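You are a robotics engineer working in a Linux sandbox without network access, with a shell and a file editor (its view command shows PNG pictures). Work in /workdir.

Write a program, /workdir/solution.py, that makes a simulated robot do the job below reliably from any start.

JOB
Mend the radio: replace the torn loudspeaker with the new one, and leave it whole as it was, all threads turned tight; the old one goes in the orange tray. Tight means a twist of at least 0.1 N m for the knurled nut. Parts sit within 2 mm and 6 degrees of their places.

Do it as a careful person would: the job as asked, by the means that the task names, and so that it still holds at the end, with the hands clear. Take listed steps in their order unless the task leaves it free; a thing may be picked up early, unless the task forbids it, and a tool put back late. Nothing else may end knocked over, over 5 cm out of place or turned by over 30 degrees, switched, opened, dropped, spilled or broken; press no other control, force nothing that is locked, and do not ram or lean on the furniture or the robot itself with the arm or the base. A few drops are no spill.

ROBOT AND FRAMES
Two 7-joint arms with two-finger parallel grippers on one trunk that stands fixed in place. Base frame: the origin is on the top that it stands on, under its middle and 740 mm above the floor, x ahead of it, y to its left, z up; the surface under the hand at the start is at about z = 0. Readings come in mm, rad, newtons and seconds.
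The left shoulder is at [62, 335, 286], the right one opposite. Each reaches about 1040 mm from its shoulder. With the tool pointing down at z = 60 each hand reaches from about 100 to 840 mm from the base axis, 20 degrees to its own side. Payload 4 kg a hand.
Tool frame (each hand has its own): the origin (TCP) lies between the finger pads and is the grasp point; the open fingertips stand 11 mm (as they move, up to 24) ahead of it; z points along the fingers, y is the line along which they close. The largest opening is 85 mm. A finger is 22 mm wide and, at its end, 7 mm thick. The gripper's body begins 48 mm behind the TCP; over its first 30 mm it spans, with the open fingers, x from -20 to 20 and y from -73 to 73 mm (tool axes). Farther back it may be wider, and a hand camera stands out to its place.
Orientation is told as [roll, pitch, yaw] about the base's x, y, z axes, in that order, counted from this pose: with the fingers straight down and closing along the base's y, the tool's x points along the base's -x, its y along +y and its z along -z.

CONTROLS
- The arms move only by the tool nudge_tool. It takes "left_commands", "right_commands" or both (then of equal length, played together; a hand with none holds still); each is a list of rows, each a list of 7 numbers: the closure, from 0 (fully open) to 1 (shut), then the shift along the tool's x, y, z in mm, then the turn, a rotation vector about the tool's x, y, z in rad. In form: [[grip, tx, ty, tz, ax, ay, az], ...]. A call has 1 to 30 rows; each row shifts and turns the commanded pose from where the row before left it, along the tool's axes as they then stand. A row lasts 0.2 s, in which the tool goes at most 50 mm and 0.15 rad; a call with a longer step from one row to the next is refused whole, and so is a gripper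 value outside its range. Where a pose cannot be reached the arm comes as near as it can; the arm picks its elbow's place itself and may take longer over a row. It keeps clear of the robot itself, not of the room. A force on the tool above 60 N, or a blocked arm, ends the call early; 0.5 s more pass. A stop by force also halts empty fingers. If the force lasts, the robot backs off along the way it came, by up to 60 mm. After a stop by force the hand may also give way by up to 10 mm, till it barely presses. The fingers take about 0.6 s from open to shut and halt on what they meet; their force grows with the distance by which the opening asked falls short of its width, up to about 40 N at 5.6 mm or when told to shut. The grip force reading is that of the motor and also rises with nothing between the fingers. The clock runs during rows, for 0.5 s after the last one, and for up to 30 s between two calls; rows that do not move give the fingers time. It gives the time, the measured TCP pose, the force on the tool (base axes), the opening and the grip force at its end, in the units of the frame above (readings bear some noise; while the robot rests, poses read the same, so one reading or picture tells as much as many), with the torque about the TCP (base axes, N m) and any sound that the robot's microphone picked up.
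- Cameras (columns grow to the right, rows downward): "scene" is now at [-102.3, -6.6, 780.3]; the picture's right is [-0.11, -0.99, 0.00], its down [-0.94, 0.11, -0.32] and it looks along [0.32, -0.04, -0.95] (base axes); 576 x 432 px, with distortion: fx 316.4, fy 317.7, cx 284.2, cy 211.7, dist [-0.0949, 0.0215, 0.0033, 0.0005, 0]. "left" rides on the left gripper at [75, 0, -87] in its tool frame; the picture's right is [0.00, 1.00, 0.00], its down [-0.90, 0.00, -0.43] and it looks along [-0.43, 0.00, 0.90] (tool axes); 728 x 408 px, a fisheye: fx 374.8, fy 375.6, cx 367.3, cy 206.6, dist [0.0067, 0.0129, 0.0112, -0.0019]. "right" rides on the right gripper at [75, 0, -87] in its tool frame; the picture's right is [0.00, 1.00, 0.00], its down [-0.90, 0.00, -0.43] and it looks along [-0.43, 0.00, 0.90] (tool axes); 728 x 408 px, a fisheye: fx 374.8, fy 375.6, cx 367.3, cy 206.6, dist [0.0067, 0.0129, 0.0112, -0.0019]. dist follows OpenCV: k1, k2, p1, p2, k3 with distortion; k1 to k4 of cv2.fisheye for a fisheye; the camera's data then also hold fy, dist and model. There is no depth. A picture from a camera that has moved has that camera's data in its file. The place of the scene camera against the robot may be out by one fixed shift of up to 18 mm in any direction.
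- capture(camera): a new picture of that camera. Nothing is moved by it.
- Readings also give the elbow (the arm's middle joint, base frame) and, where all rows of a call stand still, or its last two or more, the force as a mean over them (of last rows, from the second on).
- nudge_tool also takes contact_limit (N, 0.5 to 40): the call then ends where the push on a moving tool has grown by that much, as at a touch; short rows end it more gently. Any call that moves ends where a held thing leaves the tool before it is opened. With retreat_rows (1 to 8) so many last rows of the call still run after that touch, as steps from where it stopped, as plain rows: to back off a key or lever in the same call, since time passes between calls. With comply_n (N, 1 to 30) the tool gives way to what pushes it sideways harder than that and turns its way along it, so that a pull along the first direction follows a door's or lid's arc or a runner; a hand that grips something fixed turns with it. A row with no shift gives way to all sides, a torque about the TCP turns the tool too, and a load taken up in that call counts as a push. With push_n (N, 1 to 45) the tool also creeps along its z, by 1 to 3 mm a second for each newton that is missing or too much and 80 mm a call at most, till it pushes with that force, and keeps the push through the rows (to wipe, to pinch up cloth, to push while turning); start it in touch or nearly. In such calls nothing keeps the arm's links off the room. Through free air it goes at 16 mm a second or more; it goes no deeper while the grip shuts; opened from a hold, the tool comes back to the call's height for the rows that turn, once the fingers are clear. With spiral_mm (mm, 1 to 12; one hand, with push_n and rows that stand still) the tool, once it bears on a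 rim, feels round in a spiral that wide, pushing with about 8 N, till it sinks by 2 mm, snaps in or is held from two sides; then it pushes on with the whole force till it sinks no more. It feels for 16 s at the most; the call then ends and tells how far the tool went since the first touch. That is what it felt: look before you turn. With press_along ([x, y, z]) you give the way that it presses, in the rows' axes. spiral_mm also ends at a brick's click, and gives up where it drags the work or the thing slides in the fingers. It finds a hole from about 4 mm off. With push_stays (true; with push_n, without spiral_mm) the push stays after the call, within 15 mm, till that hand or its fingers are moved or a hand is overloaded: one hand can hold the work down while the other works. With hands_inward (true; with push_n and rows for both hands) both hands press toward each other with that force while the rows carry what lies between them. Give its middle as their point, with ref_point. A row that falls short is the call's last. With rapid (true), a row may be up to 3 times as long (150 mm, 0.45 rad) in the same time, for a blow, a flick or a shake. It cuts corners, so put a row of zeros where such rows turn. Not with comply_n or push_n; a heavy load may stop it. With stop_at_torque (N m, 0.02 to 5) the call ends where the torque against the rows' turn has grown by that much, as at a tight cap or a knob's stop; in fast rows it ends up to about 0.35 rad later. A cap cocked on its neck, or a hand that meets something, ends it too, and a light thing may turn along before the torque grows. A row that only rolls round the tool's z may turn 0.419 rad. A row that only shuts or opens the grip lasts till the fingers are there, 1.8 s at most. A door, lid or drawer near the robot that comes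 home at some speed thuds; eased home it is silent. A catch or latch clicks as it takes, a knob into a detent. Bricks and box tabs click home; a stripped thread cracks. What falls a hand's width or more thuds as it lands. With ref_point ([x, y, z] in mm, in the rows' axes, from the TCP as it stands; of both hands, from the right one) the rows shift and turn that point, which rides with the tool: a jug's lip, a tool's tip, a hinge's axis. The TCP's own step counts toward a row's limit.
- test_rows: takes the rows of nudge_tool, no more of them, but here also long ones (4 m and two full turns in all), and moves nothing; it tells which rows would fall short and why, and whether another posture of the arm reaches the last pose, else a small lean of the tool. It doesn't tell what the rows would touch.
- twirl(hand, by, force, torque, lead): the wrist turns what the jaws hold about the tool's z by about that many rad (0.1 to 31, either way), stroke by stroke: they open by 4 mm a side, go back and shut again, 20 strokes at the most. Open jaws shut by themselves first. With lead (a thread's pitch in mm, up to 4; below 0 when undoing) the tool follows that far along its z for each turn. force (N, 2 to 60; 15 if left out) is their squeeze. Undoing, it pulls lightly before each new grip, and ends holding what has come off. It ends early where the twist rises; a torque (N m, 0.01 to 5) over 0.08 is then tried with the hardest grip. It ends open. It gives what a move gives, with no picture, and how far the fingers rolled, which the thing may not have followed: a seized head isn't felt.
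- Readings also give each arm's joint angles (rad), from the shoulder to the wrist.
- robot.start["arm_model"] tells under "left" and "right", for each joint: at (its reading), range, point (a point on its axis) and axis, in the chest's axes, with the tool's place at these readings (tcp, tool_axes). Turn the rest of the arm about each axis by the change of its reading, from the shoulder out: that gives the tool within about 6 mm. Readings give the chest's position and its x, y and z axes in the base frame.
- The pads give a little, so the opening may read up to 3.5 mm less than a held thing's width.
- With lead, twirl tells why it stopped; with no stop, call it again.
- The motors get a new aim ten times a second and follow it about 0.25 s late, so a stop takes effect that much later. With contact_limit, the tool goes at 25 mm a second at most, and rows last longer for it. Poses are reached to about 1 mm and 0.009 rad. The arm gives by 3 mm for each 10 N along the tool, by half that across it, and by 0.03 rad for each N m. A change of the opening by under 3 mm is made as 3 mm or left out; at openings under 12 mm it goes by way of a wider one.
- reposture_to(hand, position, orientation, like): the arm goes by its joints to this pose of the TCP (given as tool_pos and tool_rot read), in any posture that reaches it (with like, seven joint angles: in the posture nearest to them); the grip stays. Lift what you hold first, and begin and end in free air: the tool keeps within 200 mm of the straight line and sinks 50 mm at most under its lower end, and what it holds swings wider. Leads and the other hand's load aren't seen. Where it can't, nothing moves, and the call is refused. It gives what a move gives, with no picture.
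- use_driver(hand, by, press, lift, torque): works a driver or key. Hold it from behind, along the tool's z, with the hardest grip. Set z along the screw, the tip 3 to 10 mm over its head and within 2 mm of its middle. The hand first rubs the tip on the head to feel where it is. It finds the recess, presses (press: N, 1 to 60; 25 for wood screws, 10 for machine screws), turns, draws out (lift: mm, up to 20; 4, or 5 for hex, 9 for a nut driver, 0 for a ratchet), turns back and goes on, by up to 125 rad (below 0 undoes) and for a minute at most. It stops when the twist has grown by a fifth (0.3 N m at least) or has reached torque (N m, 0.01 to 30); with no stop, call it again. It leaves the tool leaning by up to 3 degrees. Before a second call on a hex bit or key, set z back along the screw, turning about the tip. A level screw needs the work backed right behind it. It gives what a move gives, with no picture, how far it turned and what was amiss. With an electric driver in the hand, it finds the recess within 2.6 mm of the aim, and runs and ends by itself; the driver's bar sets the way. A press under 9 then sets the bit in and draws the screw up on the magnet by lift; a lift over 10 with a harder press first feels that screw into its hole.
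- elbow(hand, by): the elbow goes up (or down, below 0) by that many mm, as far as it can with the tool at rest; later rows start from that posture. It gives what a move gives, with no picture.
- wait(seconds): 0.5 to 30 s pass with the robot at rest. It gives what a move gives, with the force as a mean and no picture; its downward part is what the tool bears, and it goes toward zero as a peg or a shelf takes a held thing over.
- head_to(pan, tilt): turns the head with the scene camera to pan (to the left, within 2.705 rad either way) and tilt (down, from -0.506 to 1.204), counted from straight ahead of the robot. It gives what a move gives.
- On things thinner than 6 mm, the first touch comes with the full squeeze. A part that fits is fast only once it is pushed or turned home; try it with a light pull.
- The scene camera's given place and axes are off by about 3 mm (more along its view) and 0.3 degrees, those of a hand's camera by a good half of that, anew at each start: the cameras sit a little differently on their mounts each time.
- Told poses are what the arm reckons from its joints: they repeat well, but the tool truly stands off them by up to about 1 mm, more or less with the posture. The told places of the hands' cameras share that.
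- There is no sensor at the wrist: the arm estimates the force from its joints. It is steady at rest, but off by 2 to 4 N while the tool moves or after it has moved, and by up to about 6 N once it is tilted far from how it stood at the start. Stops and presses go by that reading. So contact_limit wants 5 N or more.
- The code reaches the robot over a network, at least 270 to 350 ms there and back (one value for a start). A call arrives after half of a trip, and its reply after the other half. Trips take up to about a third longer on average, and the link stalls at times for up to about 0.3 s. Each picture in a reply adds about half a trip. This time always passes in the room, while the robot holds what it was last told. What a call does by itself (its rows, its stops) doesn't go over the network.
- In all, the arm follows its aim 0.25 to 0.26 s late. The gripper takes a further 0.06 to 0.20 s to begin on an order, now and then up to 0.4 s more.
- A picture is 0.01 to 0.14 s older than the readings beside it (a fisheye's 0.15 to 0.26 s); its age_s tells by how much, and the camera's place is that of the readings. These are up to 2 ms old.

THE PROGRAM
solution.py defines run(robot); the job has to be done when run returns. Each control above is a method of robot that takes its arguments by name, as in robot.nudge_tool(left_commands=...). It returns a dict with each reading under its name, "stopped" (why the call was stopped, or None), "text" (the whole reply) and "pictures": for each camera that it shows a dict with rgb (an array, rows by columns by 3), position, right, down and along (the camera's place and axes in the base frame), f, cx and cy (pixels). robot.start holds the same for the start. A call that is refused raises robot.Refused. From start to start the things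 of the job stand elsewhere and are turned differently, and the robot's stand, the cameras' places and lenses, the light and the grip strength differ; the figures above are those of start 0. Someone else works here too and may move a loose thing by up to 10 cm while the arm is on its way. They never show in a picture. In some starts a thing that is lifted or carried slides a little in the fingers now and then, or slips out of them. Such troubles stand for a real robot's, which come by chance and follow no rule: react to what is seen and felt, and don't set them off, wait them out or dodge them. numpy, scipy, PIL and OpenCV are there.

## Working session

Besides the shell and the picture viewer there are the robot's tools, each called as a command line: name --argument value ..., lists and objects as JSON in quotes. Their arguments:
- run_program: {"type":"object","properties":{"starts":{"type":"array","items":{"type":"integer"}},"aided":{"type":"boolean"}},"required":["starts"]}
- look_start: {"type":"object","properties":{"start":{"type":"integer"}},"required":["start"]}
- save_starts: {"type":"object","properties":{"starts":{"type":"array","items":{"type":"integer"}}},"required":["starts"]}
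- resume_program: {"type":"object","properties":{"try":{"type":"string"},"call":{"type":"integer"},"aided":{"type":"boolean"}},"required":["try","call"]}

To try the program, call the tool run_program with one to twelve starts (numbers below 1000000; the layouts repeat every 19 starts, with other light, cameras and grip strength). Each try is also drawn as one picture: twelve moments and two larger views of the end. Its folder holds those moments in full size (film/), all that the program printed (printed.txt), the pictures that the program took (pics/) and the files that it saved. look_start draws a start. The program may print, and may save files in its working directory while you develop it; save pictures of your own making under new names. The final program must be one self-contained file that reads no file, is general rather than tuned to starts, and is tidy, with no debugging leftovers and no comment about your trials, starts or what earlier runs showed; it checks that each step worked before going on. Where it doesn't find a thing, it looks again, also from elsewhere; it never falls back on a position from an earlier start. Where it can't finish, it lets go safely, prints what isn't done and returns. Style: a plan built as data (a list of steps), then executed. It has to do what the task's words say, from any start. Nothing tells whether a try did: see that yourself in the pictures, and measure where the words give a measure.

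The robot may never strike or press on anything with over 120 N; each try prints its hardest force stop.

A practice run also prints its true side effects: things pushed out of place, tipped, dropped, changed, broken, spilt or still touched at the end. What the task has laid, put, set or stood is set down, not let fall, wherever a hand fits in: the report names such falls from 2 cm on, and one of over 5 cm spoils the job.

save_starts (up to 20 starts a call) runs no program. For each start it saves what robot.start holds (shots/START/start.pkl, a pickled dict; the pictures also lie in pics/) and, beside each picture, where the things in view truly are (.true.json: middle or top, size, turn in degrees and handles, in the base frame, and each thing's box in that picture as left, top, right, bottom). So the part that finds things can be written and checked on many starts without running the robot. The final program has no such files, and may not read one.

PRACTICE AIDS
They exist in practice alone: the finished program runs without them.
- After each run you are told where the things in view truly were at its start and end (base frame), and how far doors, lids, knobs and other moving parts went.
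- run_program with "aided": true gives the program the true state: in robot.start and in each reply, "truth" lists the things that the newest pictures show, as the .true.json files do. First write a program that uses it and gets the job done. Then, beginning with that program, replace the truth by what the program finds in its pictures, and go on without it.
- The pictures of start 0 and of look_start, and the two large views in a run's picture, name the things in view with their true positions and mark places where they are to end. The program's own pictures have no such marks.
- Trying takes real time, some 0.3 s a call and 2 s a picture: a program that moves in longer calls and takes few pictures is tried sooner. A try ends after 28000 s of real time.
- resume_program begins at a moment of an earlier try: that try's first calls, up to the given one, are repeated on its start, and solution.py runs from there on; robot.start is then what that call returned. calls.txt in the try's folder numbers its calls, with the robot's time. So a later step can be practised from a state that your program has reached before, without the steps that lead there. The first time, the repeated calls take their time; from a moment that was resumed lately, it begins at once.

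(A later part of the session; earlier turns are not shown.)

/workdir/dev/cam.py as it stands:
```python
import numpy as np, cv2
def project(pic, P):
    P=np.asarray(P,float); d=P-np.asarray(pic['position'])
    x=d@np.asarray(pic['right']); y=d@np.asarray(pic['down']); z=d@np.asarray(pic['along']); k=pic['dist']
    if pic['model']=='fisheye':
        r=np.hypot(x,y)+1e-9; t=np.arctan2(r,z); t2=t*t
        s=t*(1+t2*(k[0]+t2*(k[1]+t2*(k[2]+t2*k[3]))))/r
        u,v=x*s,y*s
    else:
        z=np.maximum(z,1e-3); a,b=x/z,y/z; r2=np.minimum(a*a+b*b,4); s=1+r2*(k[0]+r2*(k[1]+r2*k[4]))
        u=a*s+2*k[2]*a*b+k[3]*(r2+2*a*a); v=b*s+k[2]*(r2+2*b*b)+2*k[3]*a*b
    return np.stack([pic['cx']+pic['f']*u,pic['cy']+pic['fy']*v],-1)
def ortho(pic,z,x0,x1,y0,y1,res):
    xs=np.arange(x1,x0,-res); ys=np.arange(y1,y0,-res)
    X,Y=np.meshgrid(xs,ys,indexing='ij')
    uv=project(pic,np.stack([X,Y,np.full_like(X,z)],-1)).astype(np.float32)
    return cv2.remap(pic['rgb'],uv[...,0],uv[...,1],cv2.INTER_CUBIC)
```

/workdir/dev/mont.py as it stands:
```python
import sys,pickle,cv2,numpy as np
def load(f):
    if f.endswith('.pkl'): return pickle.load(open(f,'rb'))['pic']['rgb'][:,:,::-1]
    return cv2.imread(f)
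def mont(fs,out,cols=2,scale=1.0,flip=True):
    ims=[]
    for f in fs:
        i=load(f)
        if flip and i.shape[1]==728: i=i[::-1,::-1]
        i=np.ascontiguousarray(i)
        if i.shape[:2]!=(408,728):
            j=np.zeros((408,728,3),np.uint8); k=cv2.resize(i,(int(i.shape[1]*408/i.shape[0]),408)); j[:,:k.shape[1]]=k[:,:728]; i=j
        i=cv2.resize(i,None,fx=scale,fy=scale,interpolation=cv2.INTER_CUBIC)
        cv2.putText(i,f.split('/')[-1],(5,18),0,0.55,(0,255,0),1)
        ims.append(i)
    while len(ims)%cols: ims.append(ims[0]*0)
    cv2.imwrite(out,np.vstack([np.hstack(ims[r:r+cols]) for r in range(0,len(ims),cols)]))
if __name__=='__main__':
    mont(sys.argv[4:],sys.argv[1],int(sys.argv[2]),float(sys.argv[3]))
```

View /tmp/m1.png

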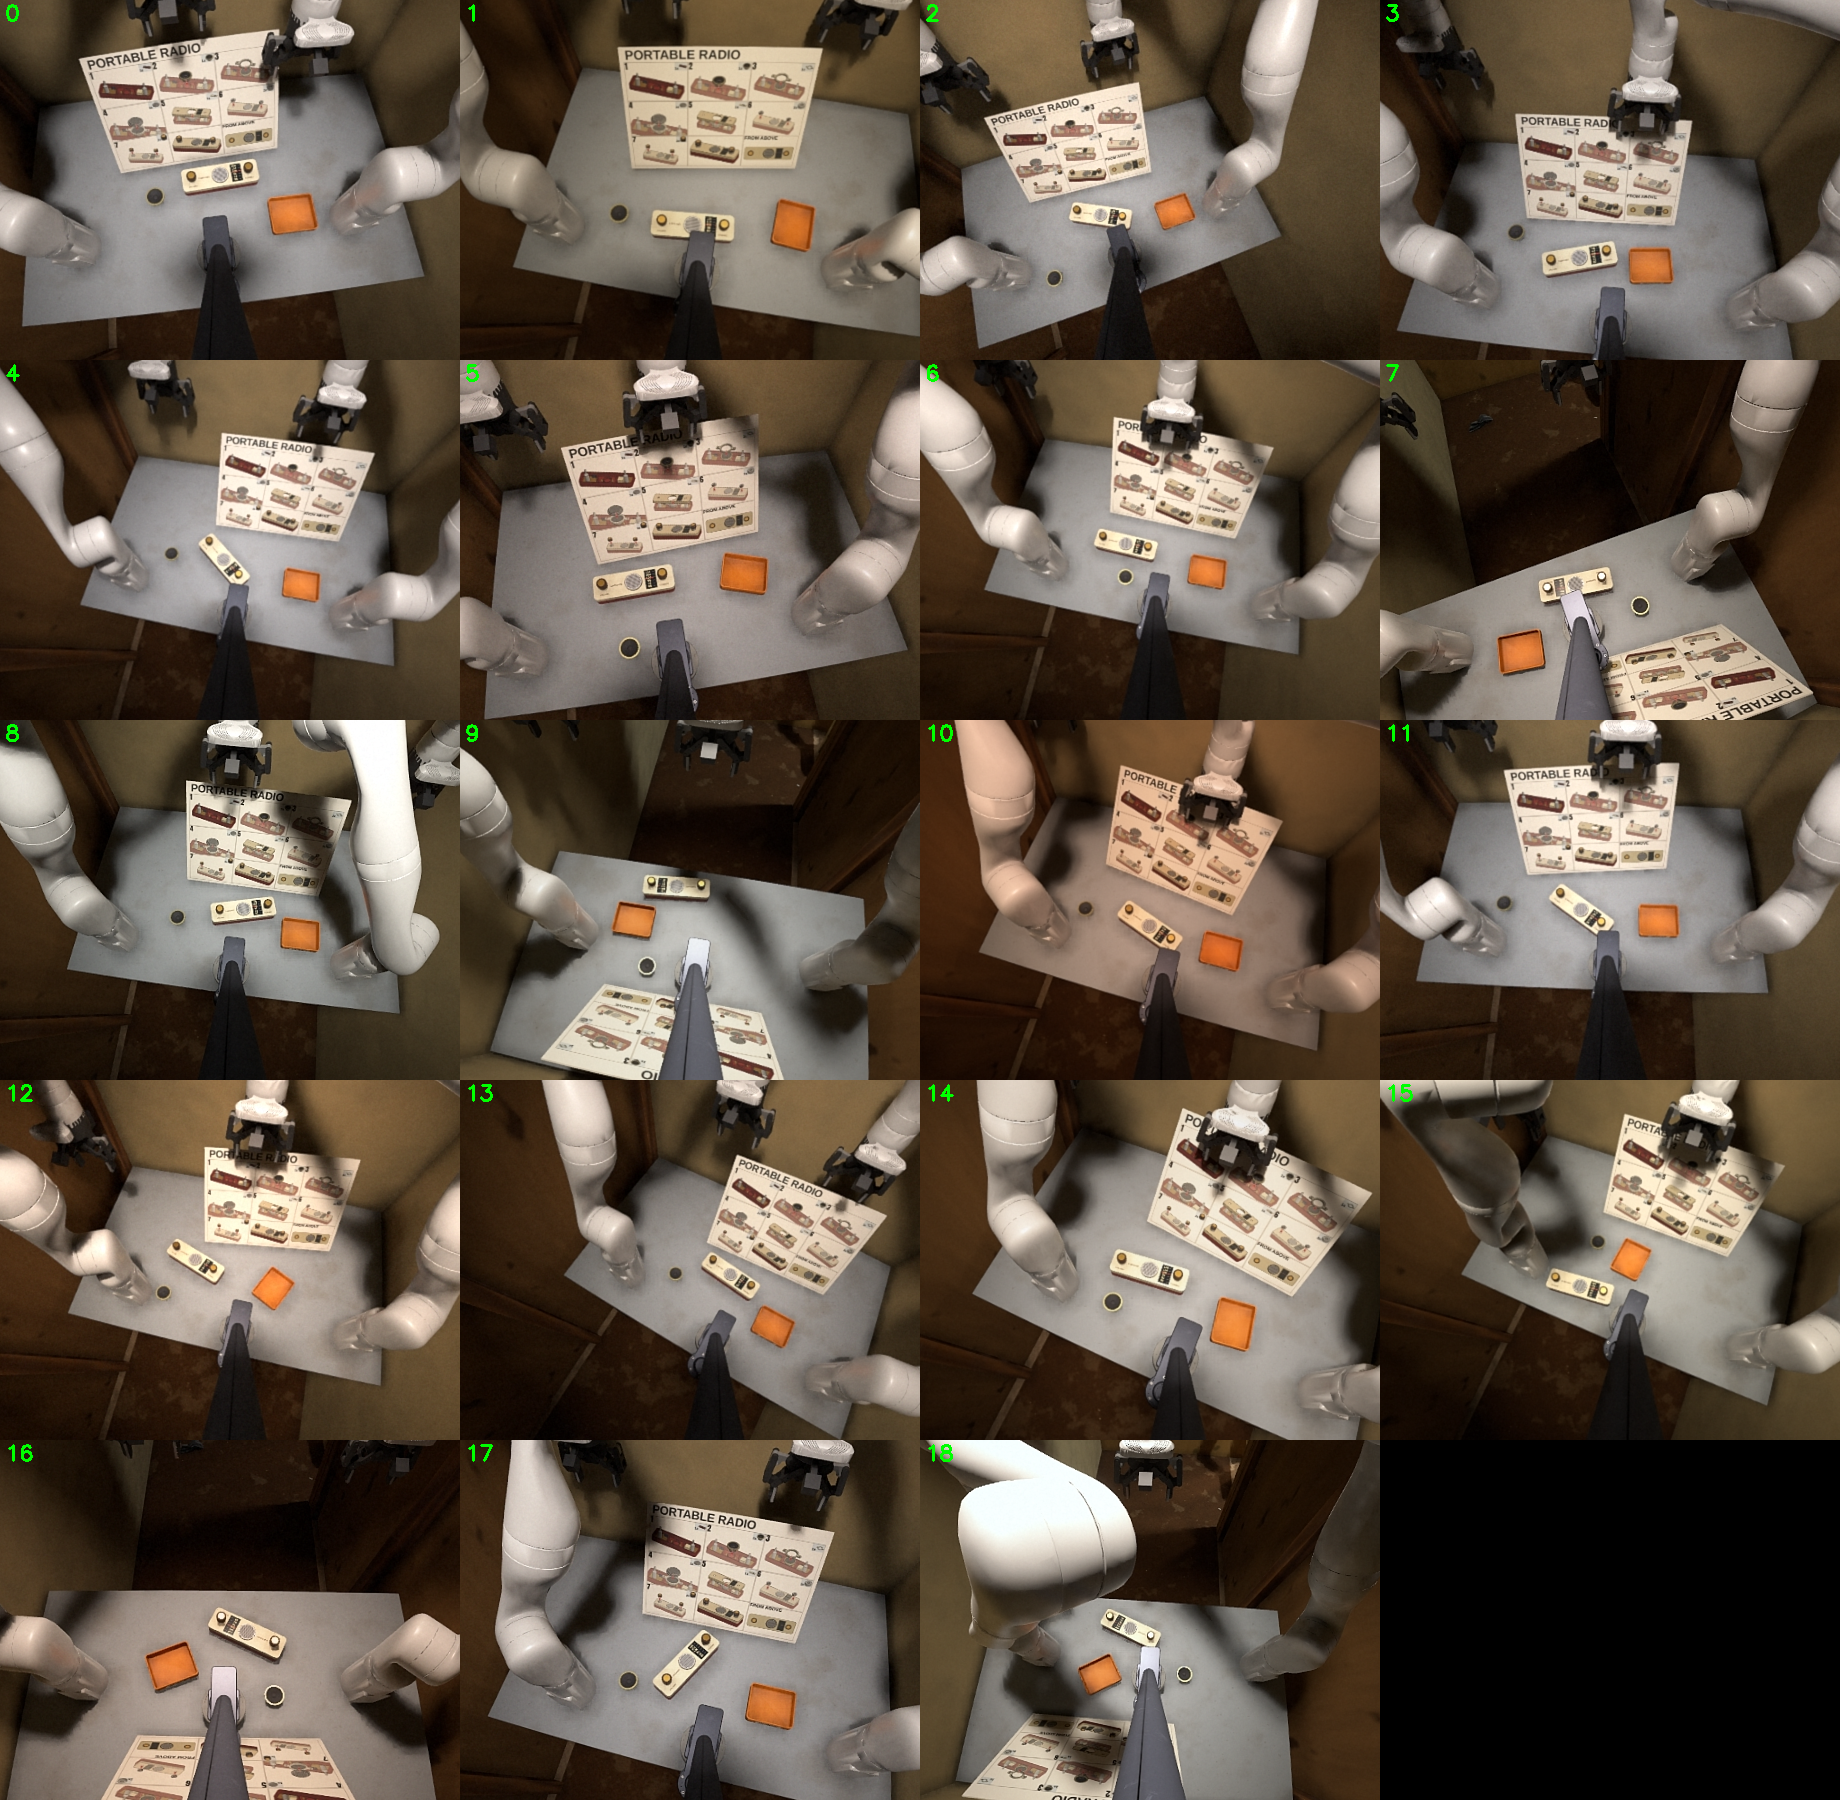

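```bash
cd /workdir; cat > dev/rect.py <<'E'
import pickle,cv2,numpy as np,sys
sys.path.insert(0,'/workdir/dev')
from cam import project
def load(f):
    d=pickle.load(open(f,'rb')); return d['pic'], d.get('truth') or d['read'].get('truth'), d['read']
def rect(pic,c,yaw,z,hx,hy,res,grid=10):
    u=np.arange(-hx,hx,res); v=np.arange(hy,-hy,-res); U,V=np.meshgrid(u,v)
    a=np.radians(yaw); X=c[0]+U*np.cos(a)-V*np.sin(a); Y=c[1]+U*np.sin(a)+V*np.cos(a)
    uv=project(pic,np.stack([X,Y,np.full_like(X,z)],-1)).astype(np.float32)
    im=cv2.remap(pic['rgb'],uv[...,0],uv[...,1],cv2.INTER_CUBIC)[:,:,::-1].copy()
    for x in range(-int(hx//grid)*grid,int(hx)+1,grid):
        for y in range(-int(hy//grid)*grid,int(hy)+1,grid):
            cv2.circle(im,(int(round((x+hx)/res)),int(round((hy-y)/res))),1 if (x or y) else 3,(0,255,0),-1)
    return im
def T(tr,name): return [t for t in tr if t['name']==name and 'centre' in t]
E
python dev/mont.py /tmp/m1.png 3 0.85 runs/013_start0/a{0,1,2,3,4,5,6,7,8}.pkl runs/014_start0/b{0,1,2,3,4,5,6,7,8}.pkl
```

```text
(no output)
```

View /tmp/m1.png

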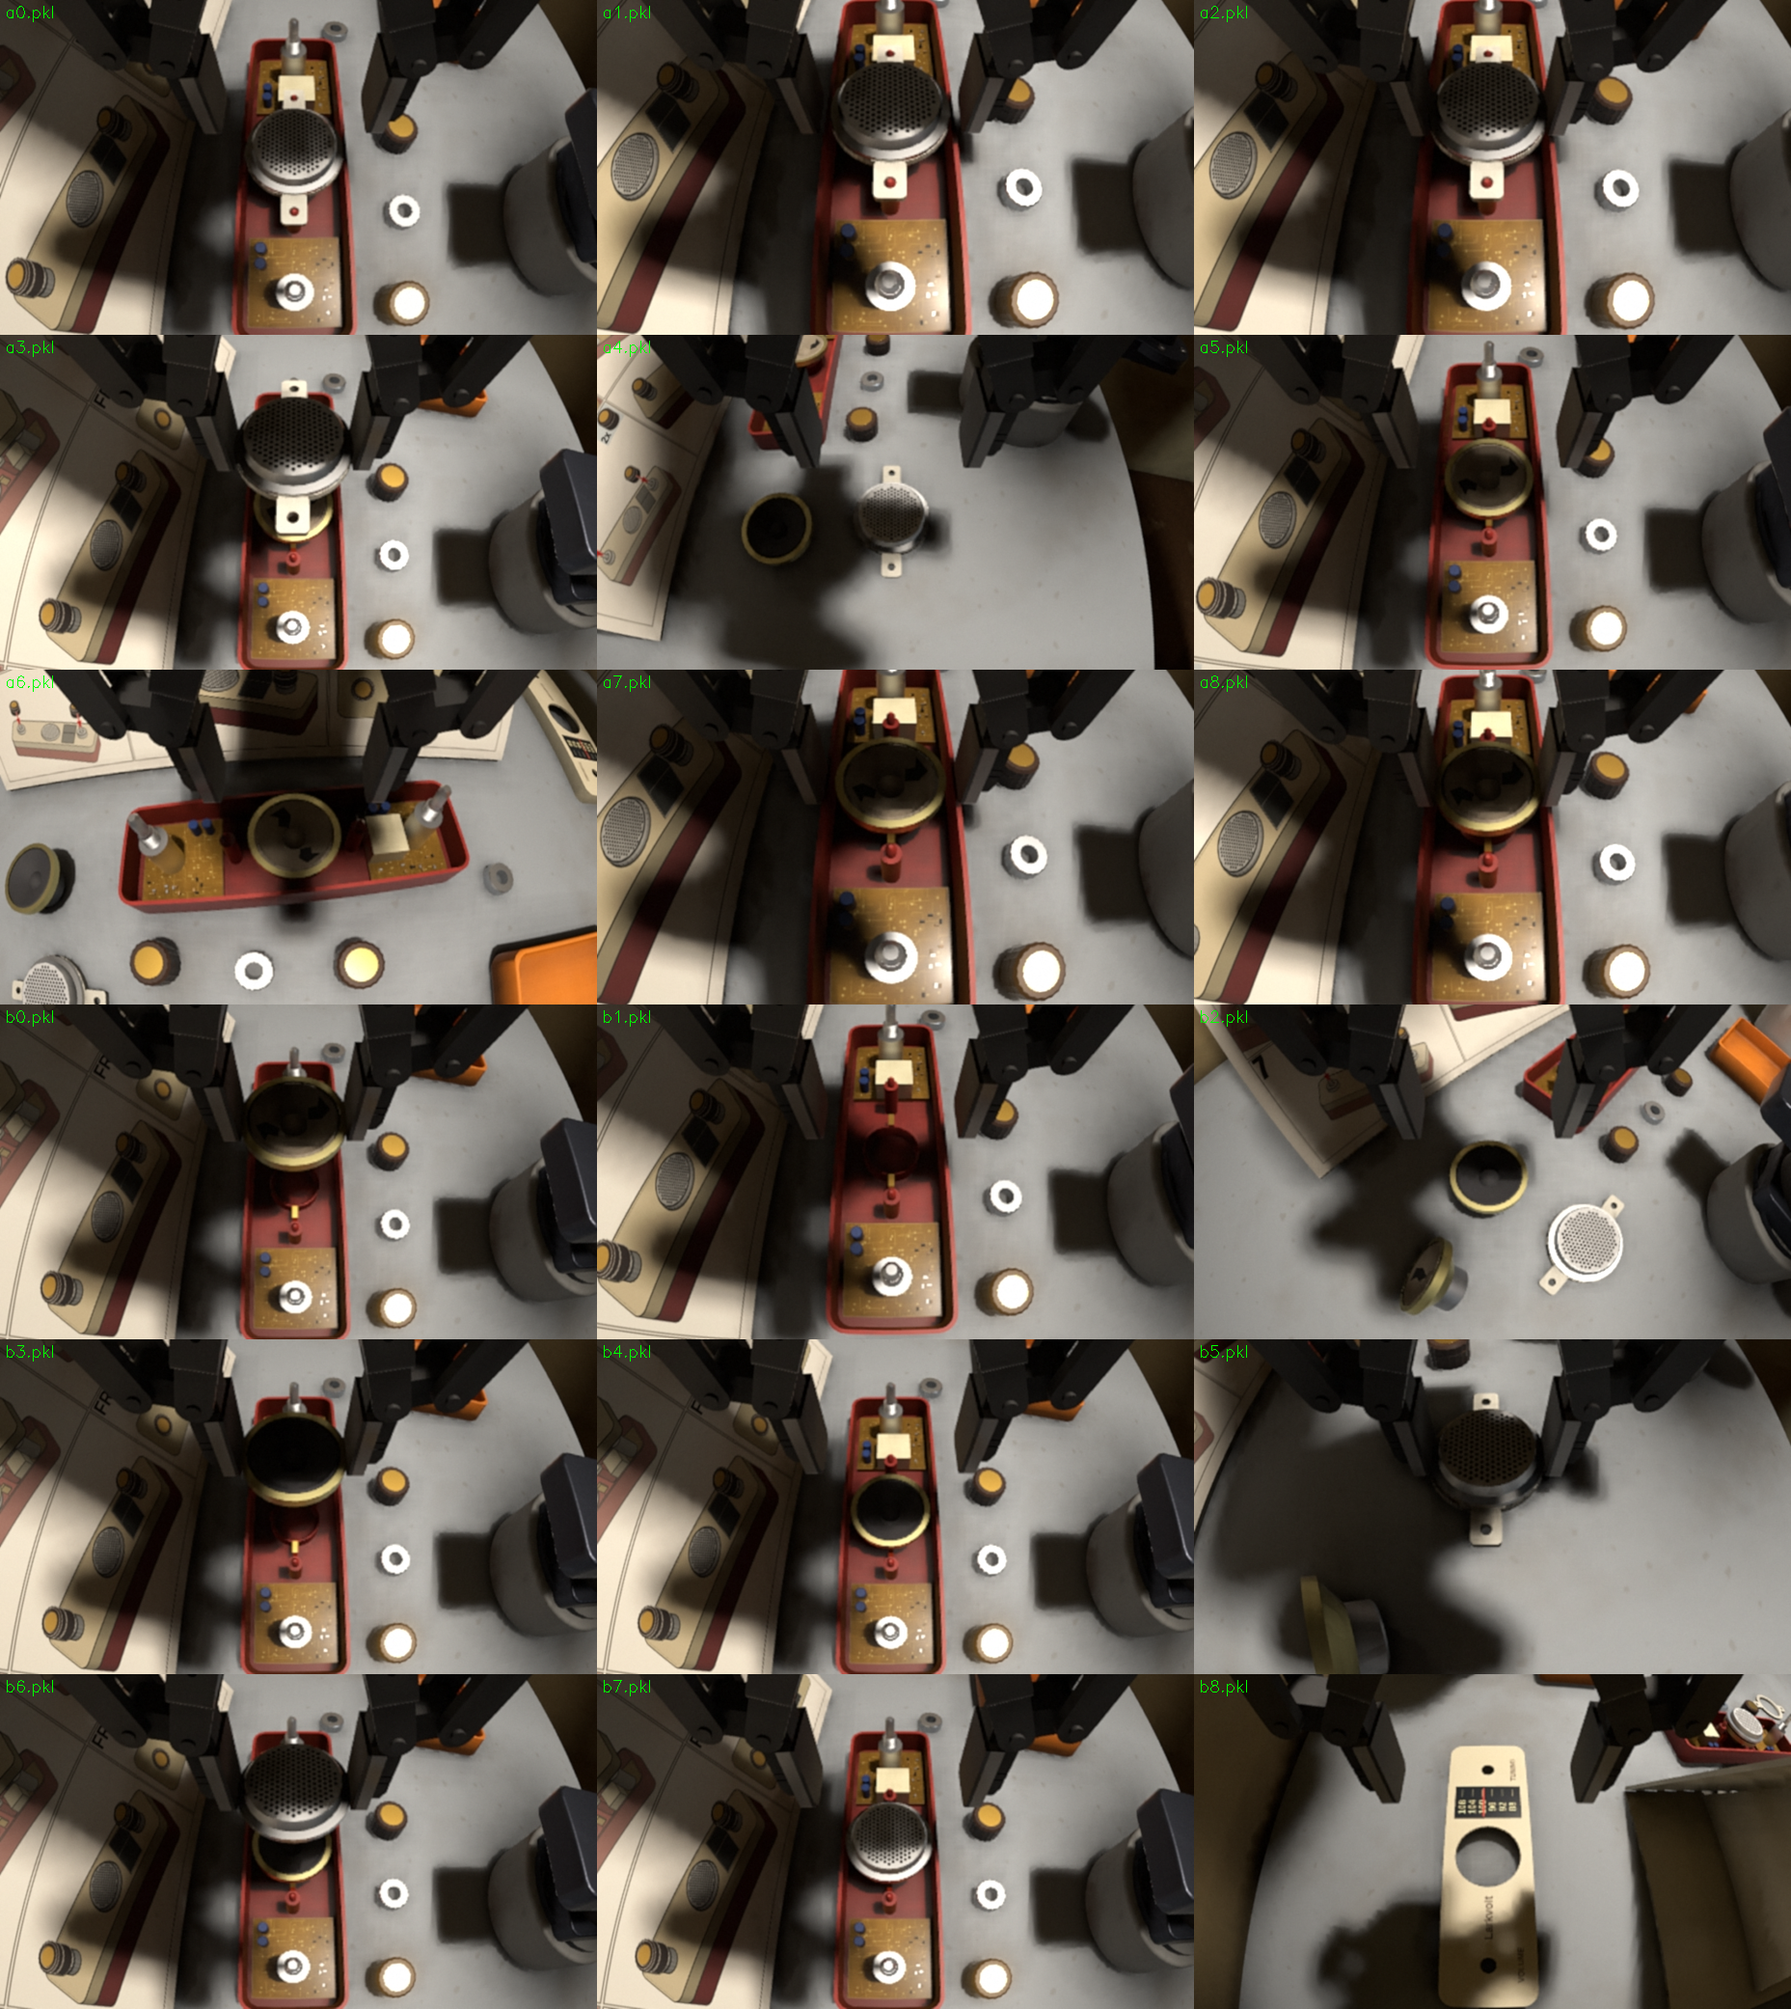

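```bash
cd /workdir; python - <<'E'
import sys; sys.path.insert(0,'dev')
from rect import *
rows=[]
for f,n,z in (('014_start0/b8','radio front panel',14),('012_start0/p0','radio case',36),('014_start0/b1','radio case',22),('013_start0/a6','radio case',22)):
    pic,tr,rd=load(f'runs/{f}.pkl'); t=T(tr,n)[0]; print(f,t['centre'],t['yaw'],pic['position'])
    rows.append(rect(pic,t['centre'],t['yaw'],z,105,36,0.125))
cv2.imwrite('/tmp/m1.png',np.vstack(rows))
E
```

```text
014_start0/b8 [329.0, -300.0, 7.0] -180.0 [ 405.7 -300.7  196.8]
012_start0/p0 [191.0, -23.0, 29.0] -84.0 [190.8  49.1 206.9]
014_start0/b1 [191.0, -23.0, 29.0] -84.0 [182.4  57.  157.3]
013_start0/a6 [191.0, -23.0, 29.0] -84.0 [124.7 -23.9 160.4]
```

View /tmp/m1.png

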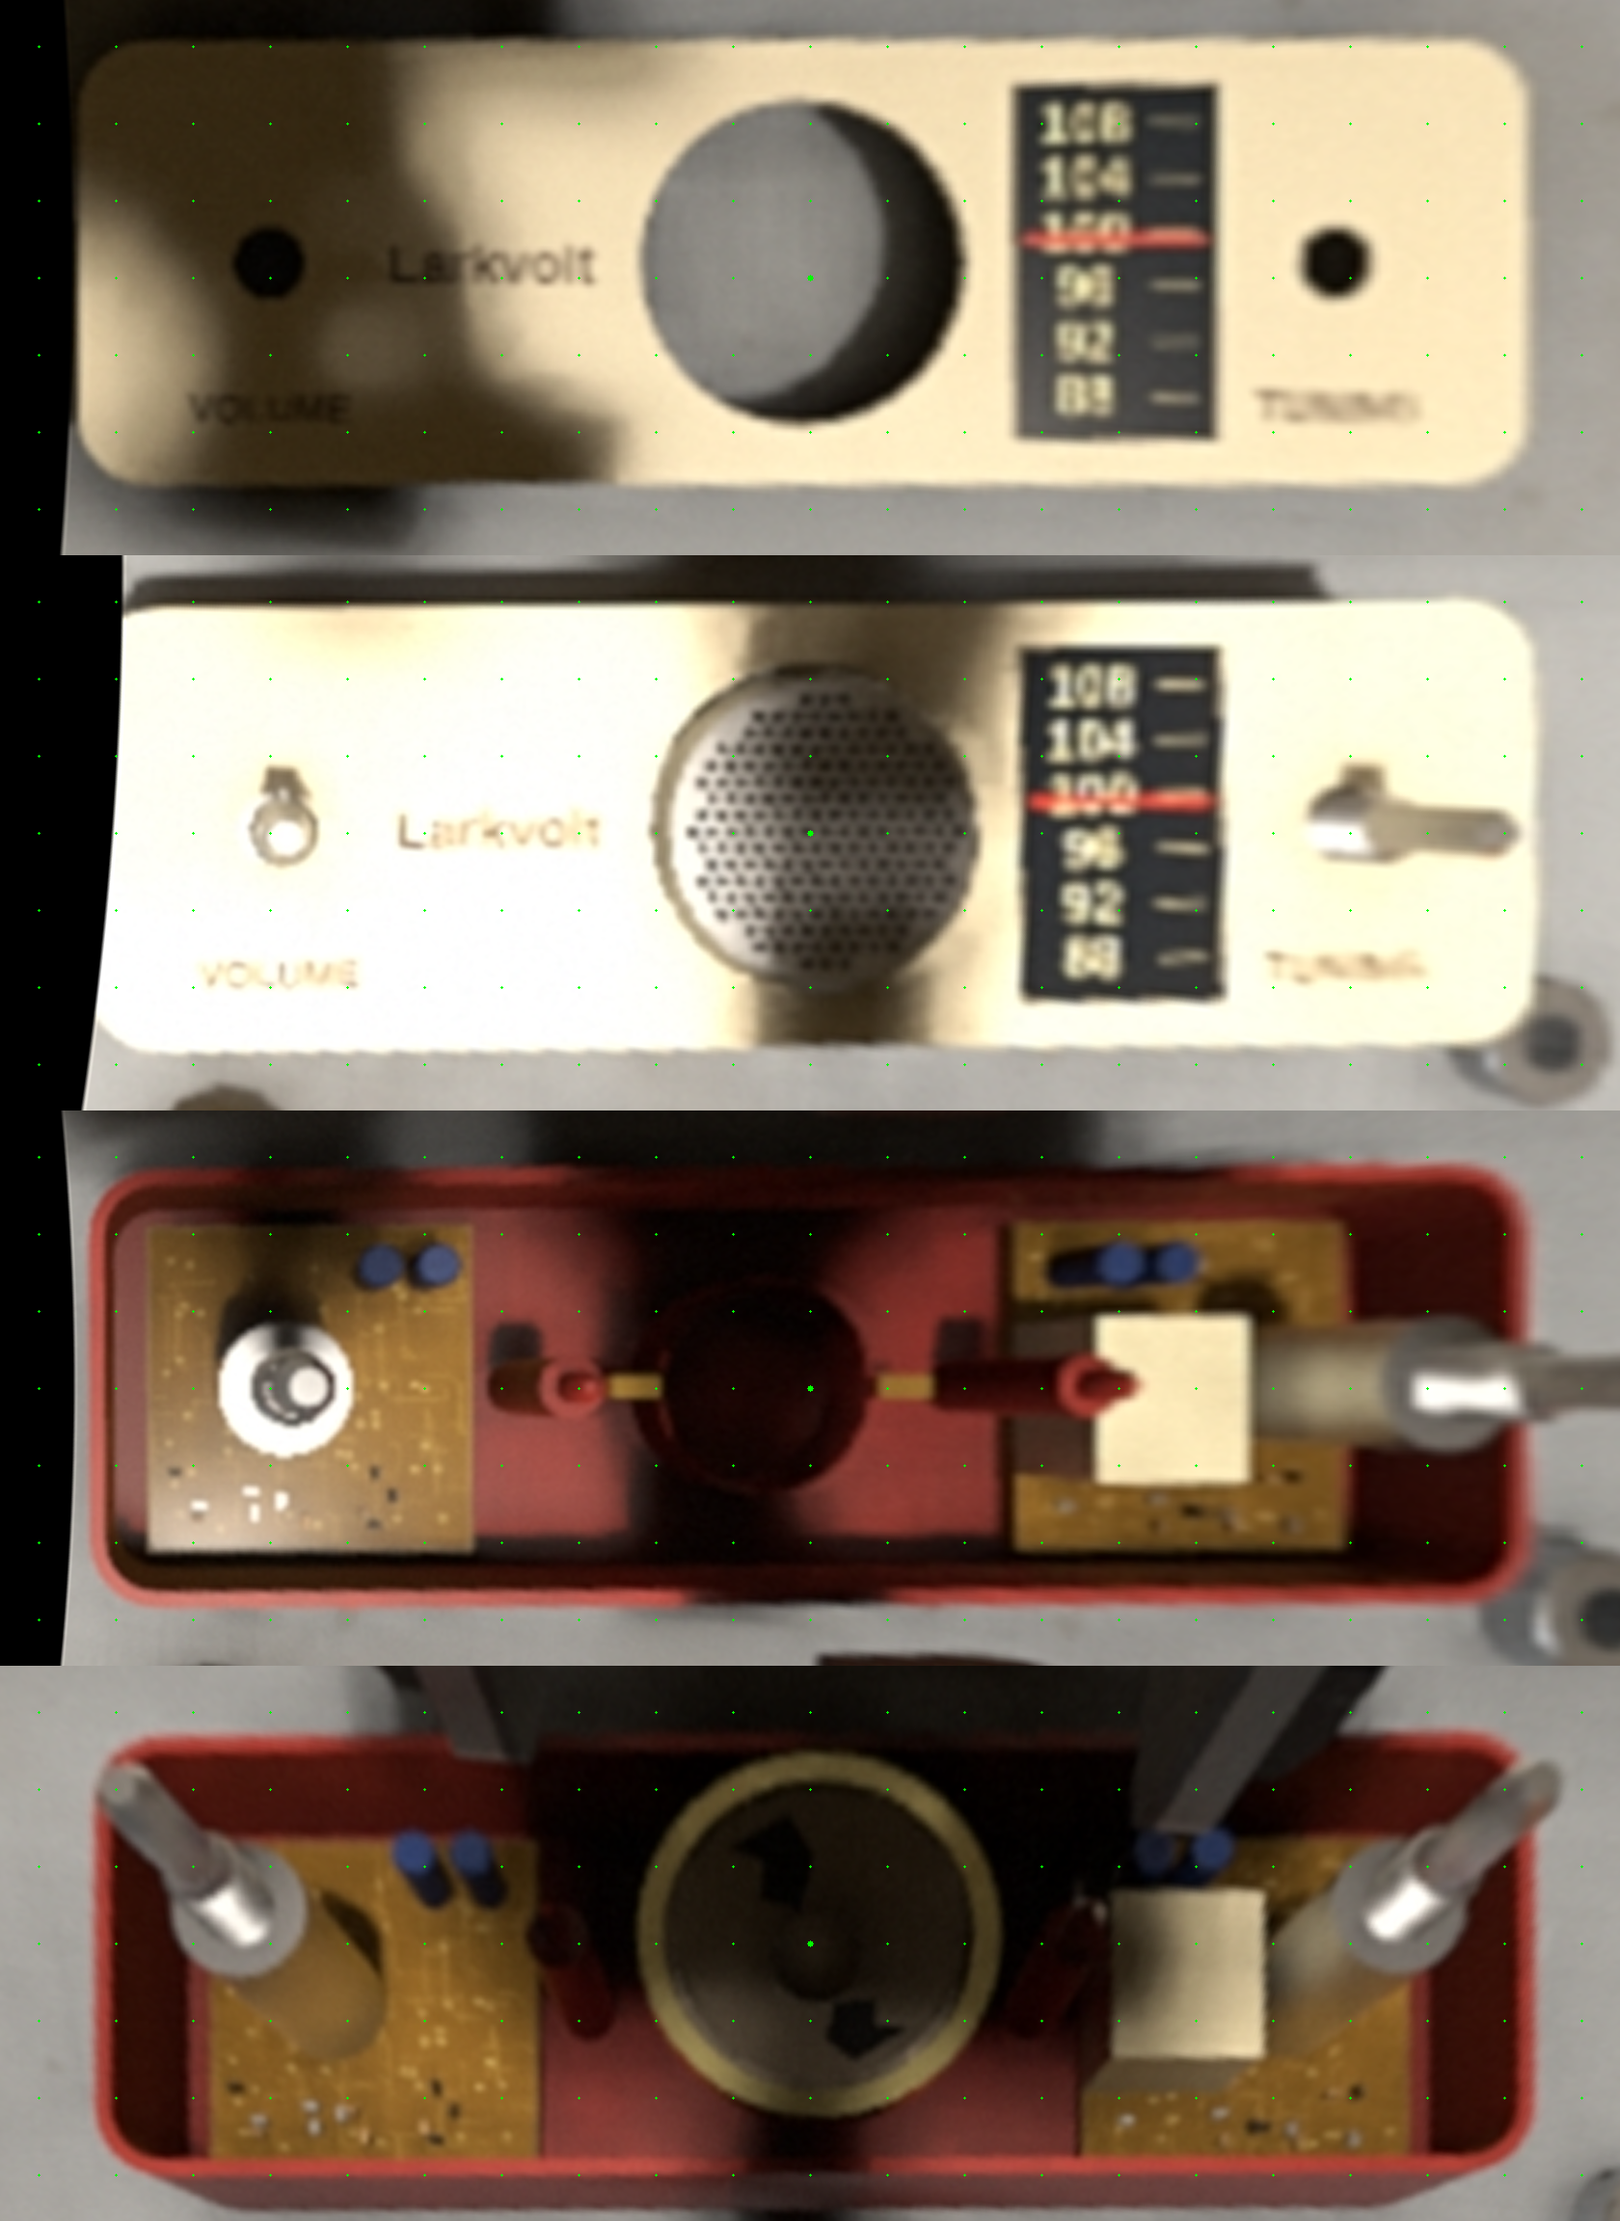

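```bash
cd /workdir; python - <<'E'
import sys; sys.path.insert(0,'dev')
from rect import *
def one(f,n,z,hx,hy,res,k=0,yaw=None):
    pic,tr,rd=load(f'runs/{f}.pkl'); ts=T(tr,n)
    ts.sort(key=lambda t:np.hypot(*(np.array(t['centre'][:2])-pic['position'][:2]))); t=ts[k]
    z=t['foot_top_z'][0]+z; print(f,n,t['centre'],t['yaw'],t['foot_top_z'],pic['position'])
    return rect(pic,t['centre'],t['yaw'] if yaw is None else yaw,z,hx,hy,res,5)
pic,tr,rd=load('runs/013_start0/a0.pkl'); print({t['name'] for t in tr})
rn=[t['name'] for t in tr if 'ring' in t['name']]
R='speaker grille'
r1=np.hstack([one('014_start0/b2',R,3,45,30,0.1),one('013_start0/a1',R,3,45,30,0.1)])
r2=np.hstack([one('014_start0/b2',R,11,45,30,0.1),one('013_start0/a3',R,3,45,30,0.1)])
r3=np.hstack([one('014_start0/b2','new loudspeaker',23,30,30,0.1),one('014_start0/b3','new loudspeaker',23,30,30,0.1),one('014_start0/b4','new loudspeaker',23,30,30,0.1)])
r4=np.hstack([one('013_start0/a1','radio knob',16,15,15,0.1),one('013_start0/a1','radio knob',16,15,15,0.1,1),one('013_start0/a6','radio knob',16,15,15,0.1),one('013_start0/a1','knurled nut',8,15,15,0.1),one('013_start0/a6','knurled nut',8,15,15,0.1,1),one('012_start0/n3','knurled nut',8,15,15,0.1)])
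cv2.imwrite('/tmp/m1.png',np.vstack([r1,r2,r3,r4]))
E
```

```text
{'radio front panel', 'new loudspeaker', 'knurled nut', 'clamp ring', 'radio knob', 'speaker grille', 'orange tray', 'radio case', 'leaflet'}
014_start0/b2 speaker grille [95.0, 120.0, 7.0] -84.0 [1.0, 12.0] [106.  189.8 184.8]
013_start0/a1 speaker grille [191.0, -22.0, 34.0] -84.0 [28.0, 39.0] [182.5  50.9 132.9]
014_start0/b2 speaker grille [95.0, 120.0, 7.0] -84.0 [1.0, 12.0] [106.  189.8 184.8]
013_start0/a3 speaker grille [191.0, -23.0, 87.0] -84.0 [81.0, 93.0] [181.9  50.4 186.1]
014_start0/b2 new loudspeaker [163.0, 142.0, 12.0] -171.0 [0.0, 23.0] [106.  189.8 184.8]
014_start0/b3 new loudspeaker [191.0, -23.0, 72.0] 145.0 [59.0, 84.0] [182.5  49.4 187.1]
014_start0/b4 new loudspeaker [192.0, -23.0, 16.0] 145.0 [4.0, 27.0] [182.9  50.1 186.5]
013_start0/a1 radio knob [125.0, 49.0, 8.0] -152.0 [0.0, 16.0] [182.5  50.9 132.9]
013_start0/a1 radio knob [128.0, -55.0, 8.0] -15.0 [0.0, 16.0] [182.5  50.9 132.9]
013_start0/a6 radio knob [128.0, -55.0, 8.0] -15.0 [0.0, 16.0] [124.7 -23.9 160.4]
013_start0/a1 knurled nut [125.0, -3.0, 4.0] -133.0 [0.0, 8.0] [182.5  50.9 132.9]
013_start0/a6 knurled nut [171.0, -150.0, 4.0] 47.0 [0.0, 8.0] [124.7 -23.9 160.4]
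012_start0/n3 knurled nut [189.0, 44.0, 84.0] 57.0 [80.0, 88.0] [117.1  30.2 196.7]
```

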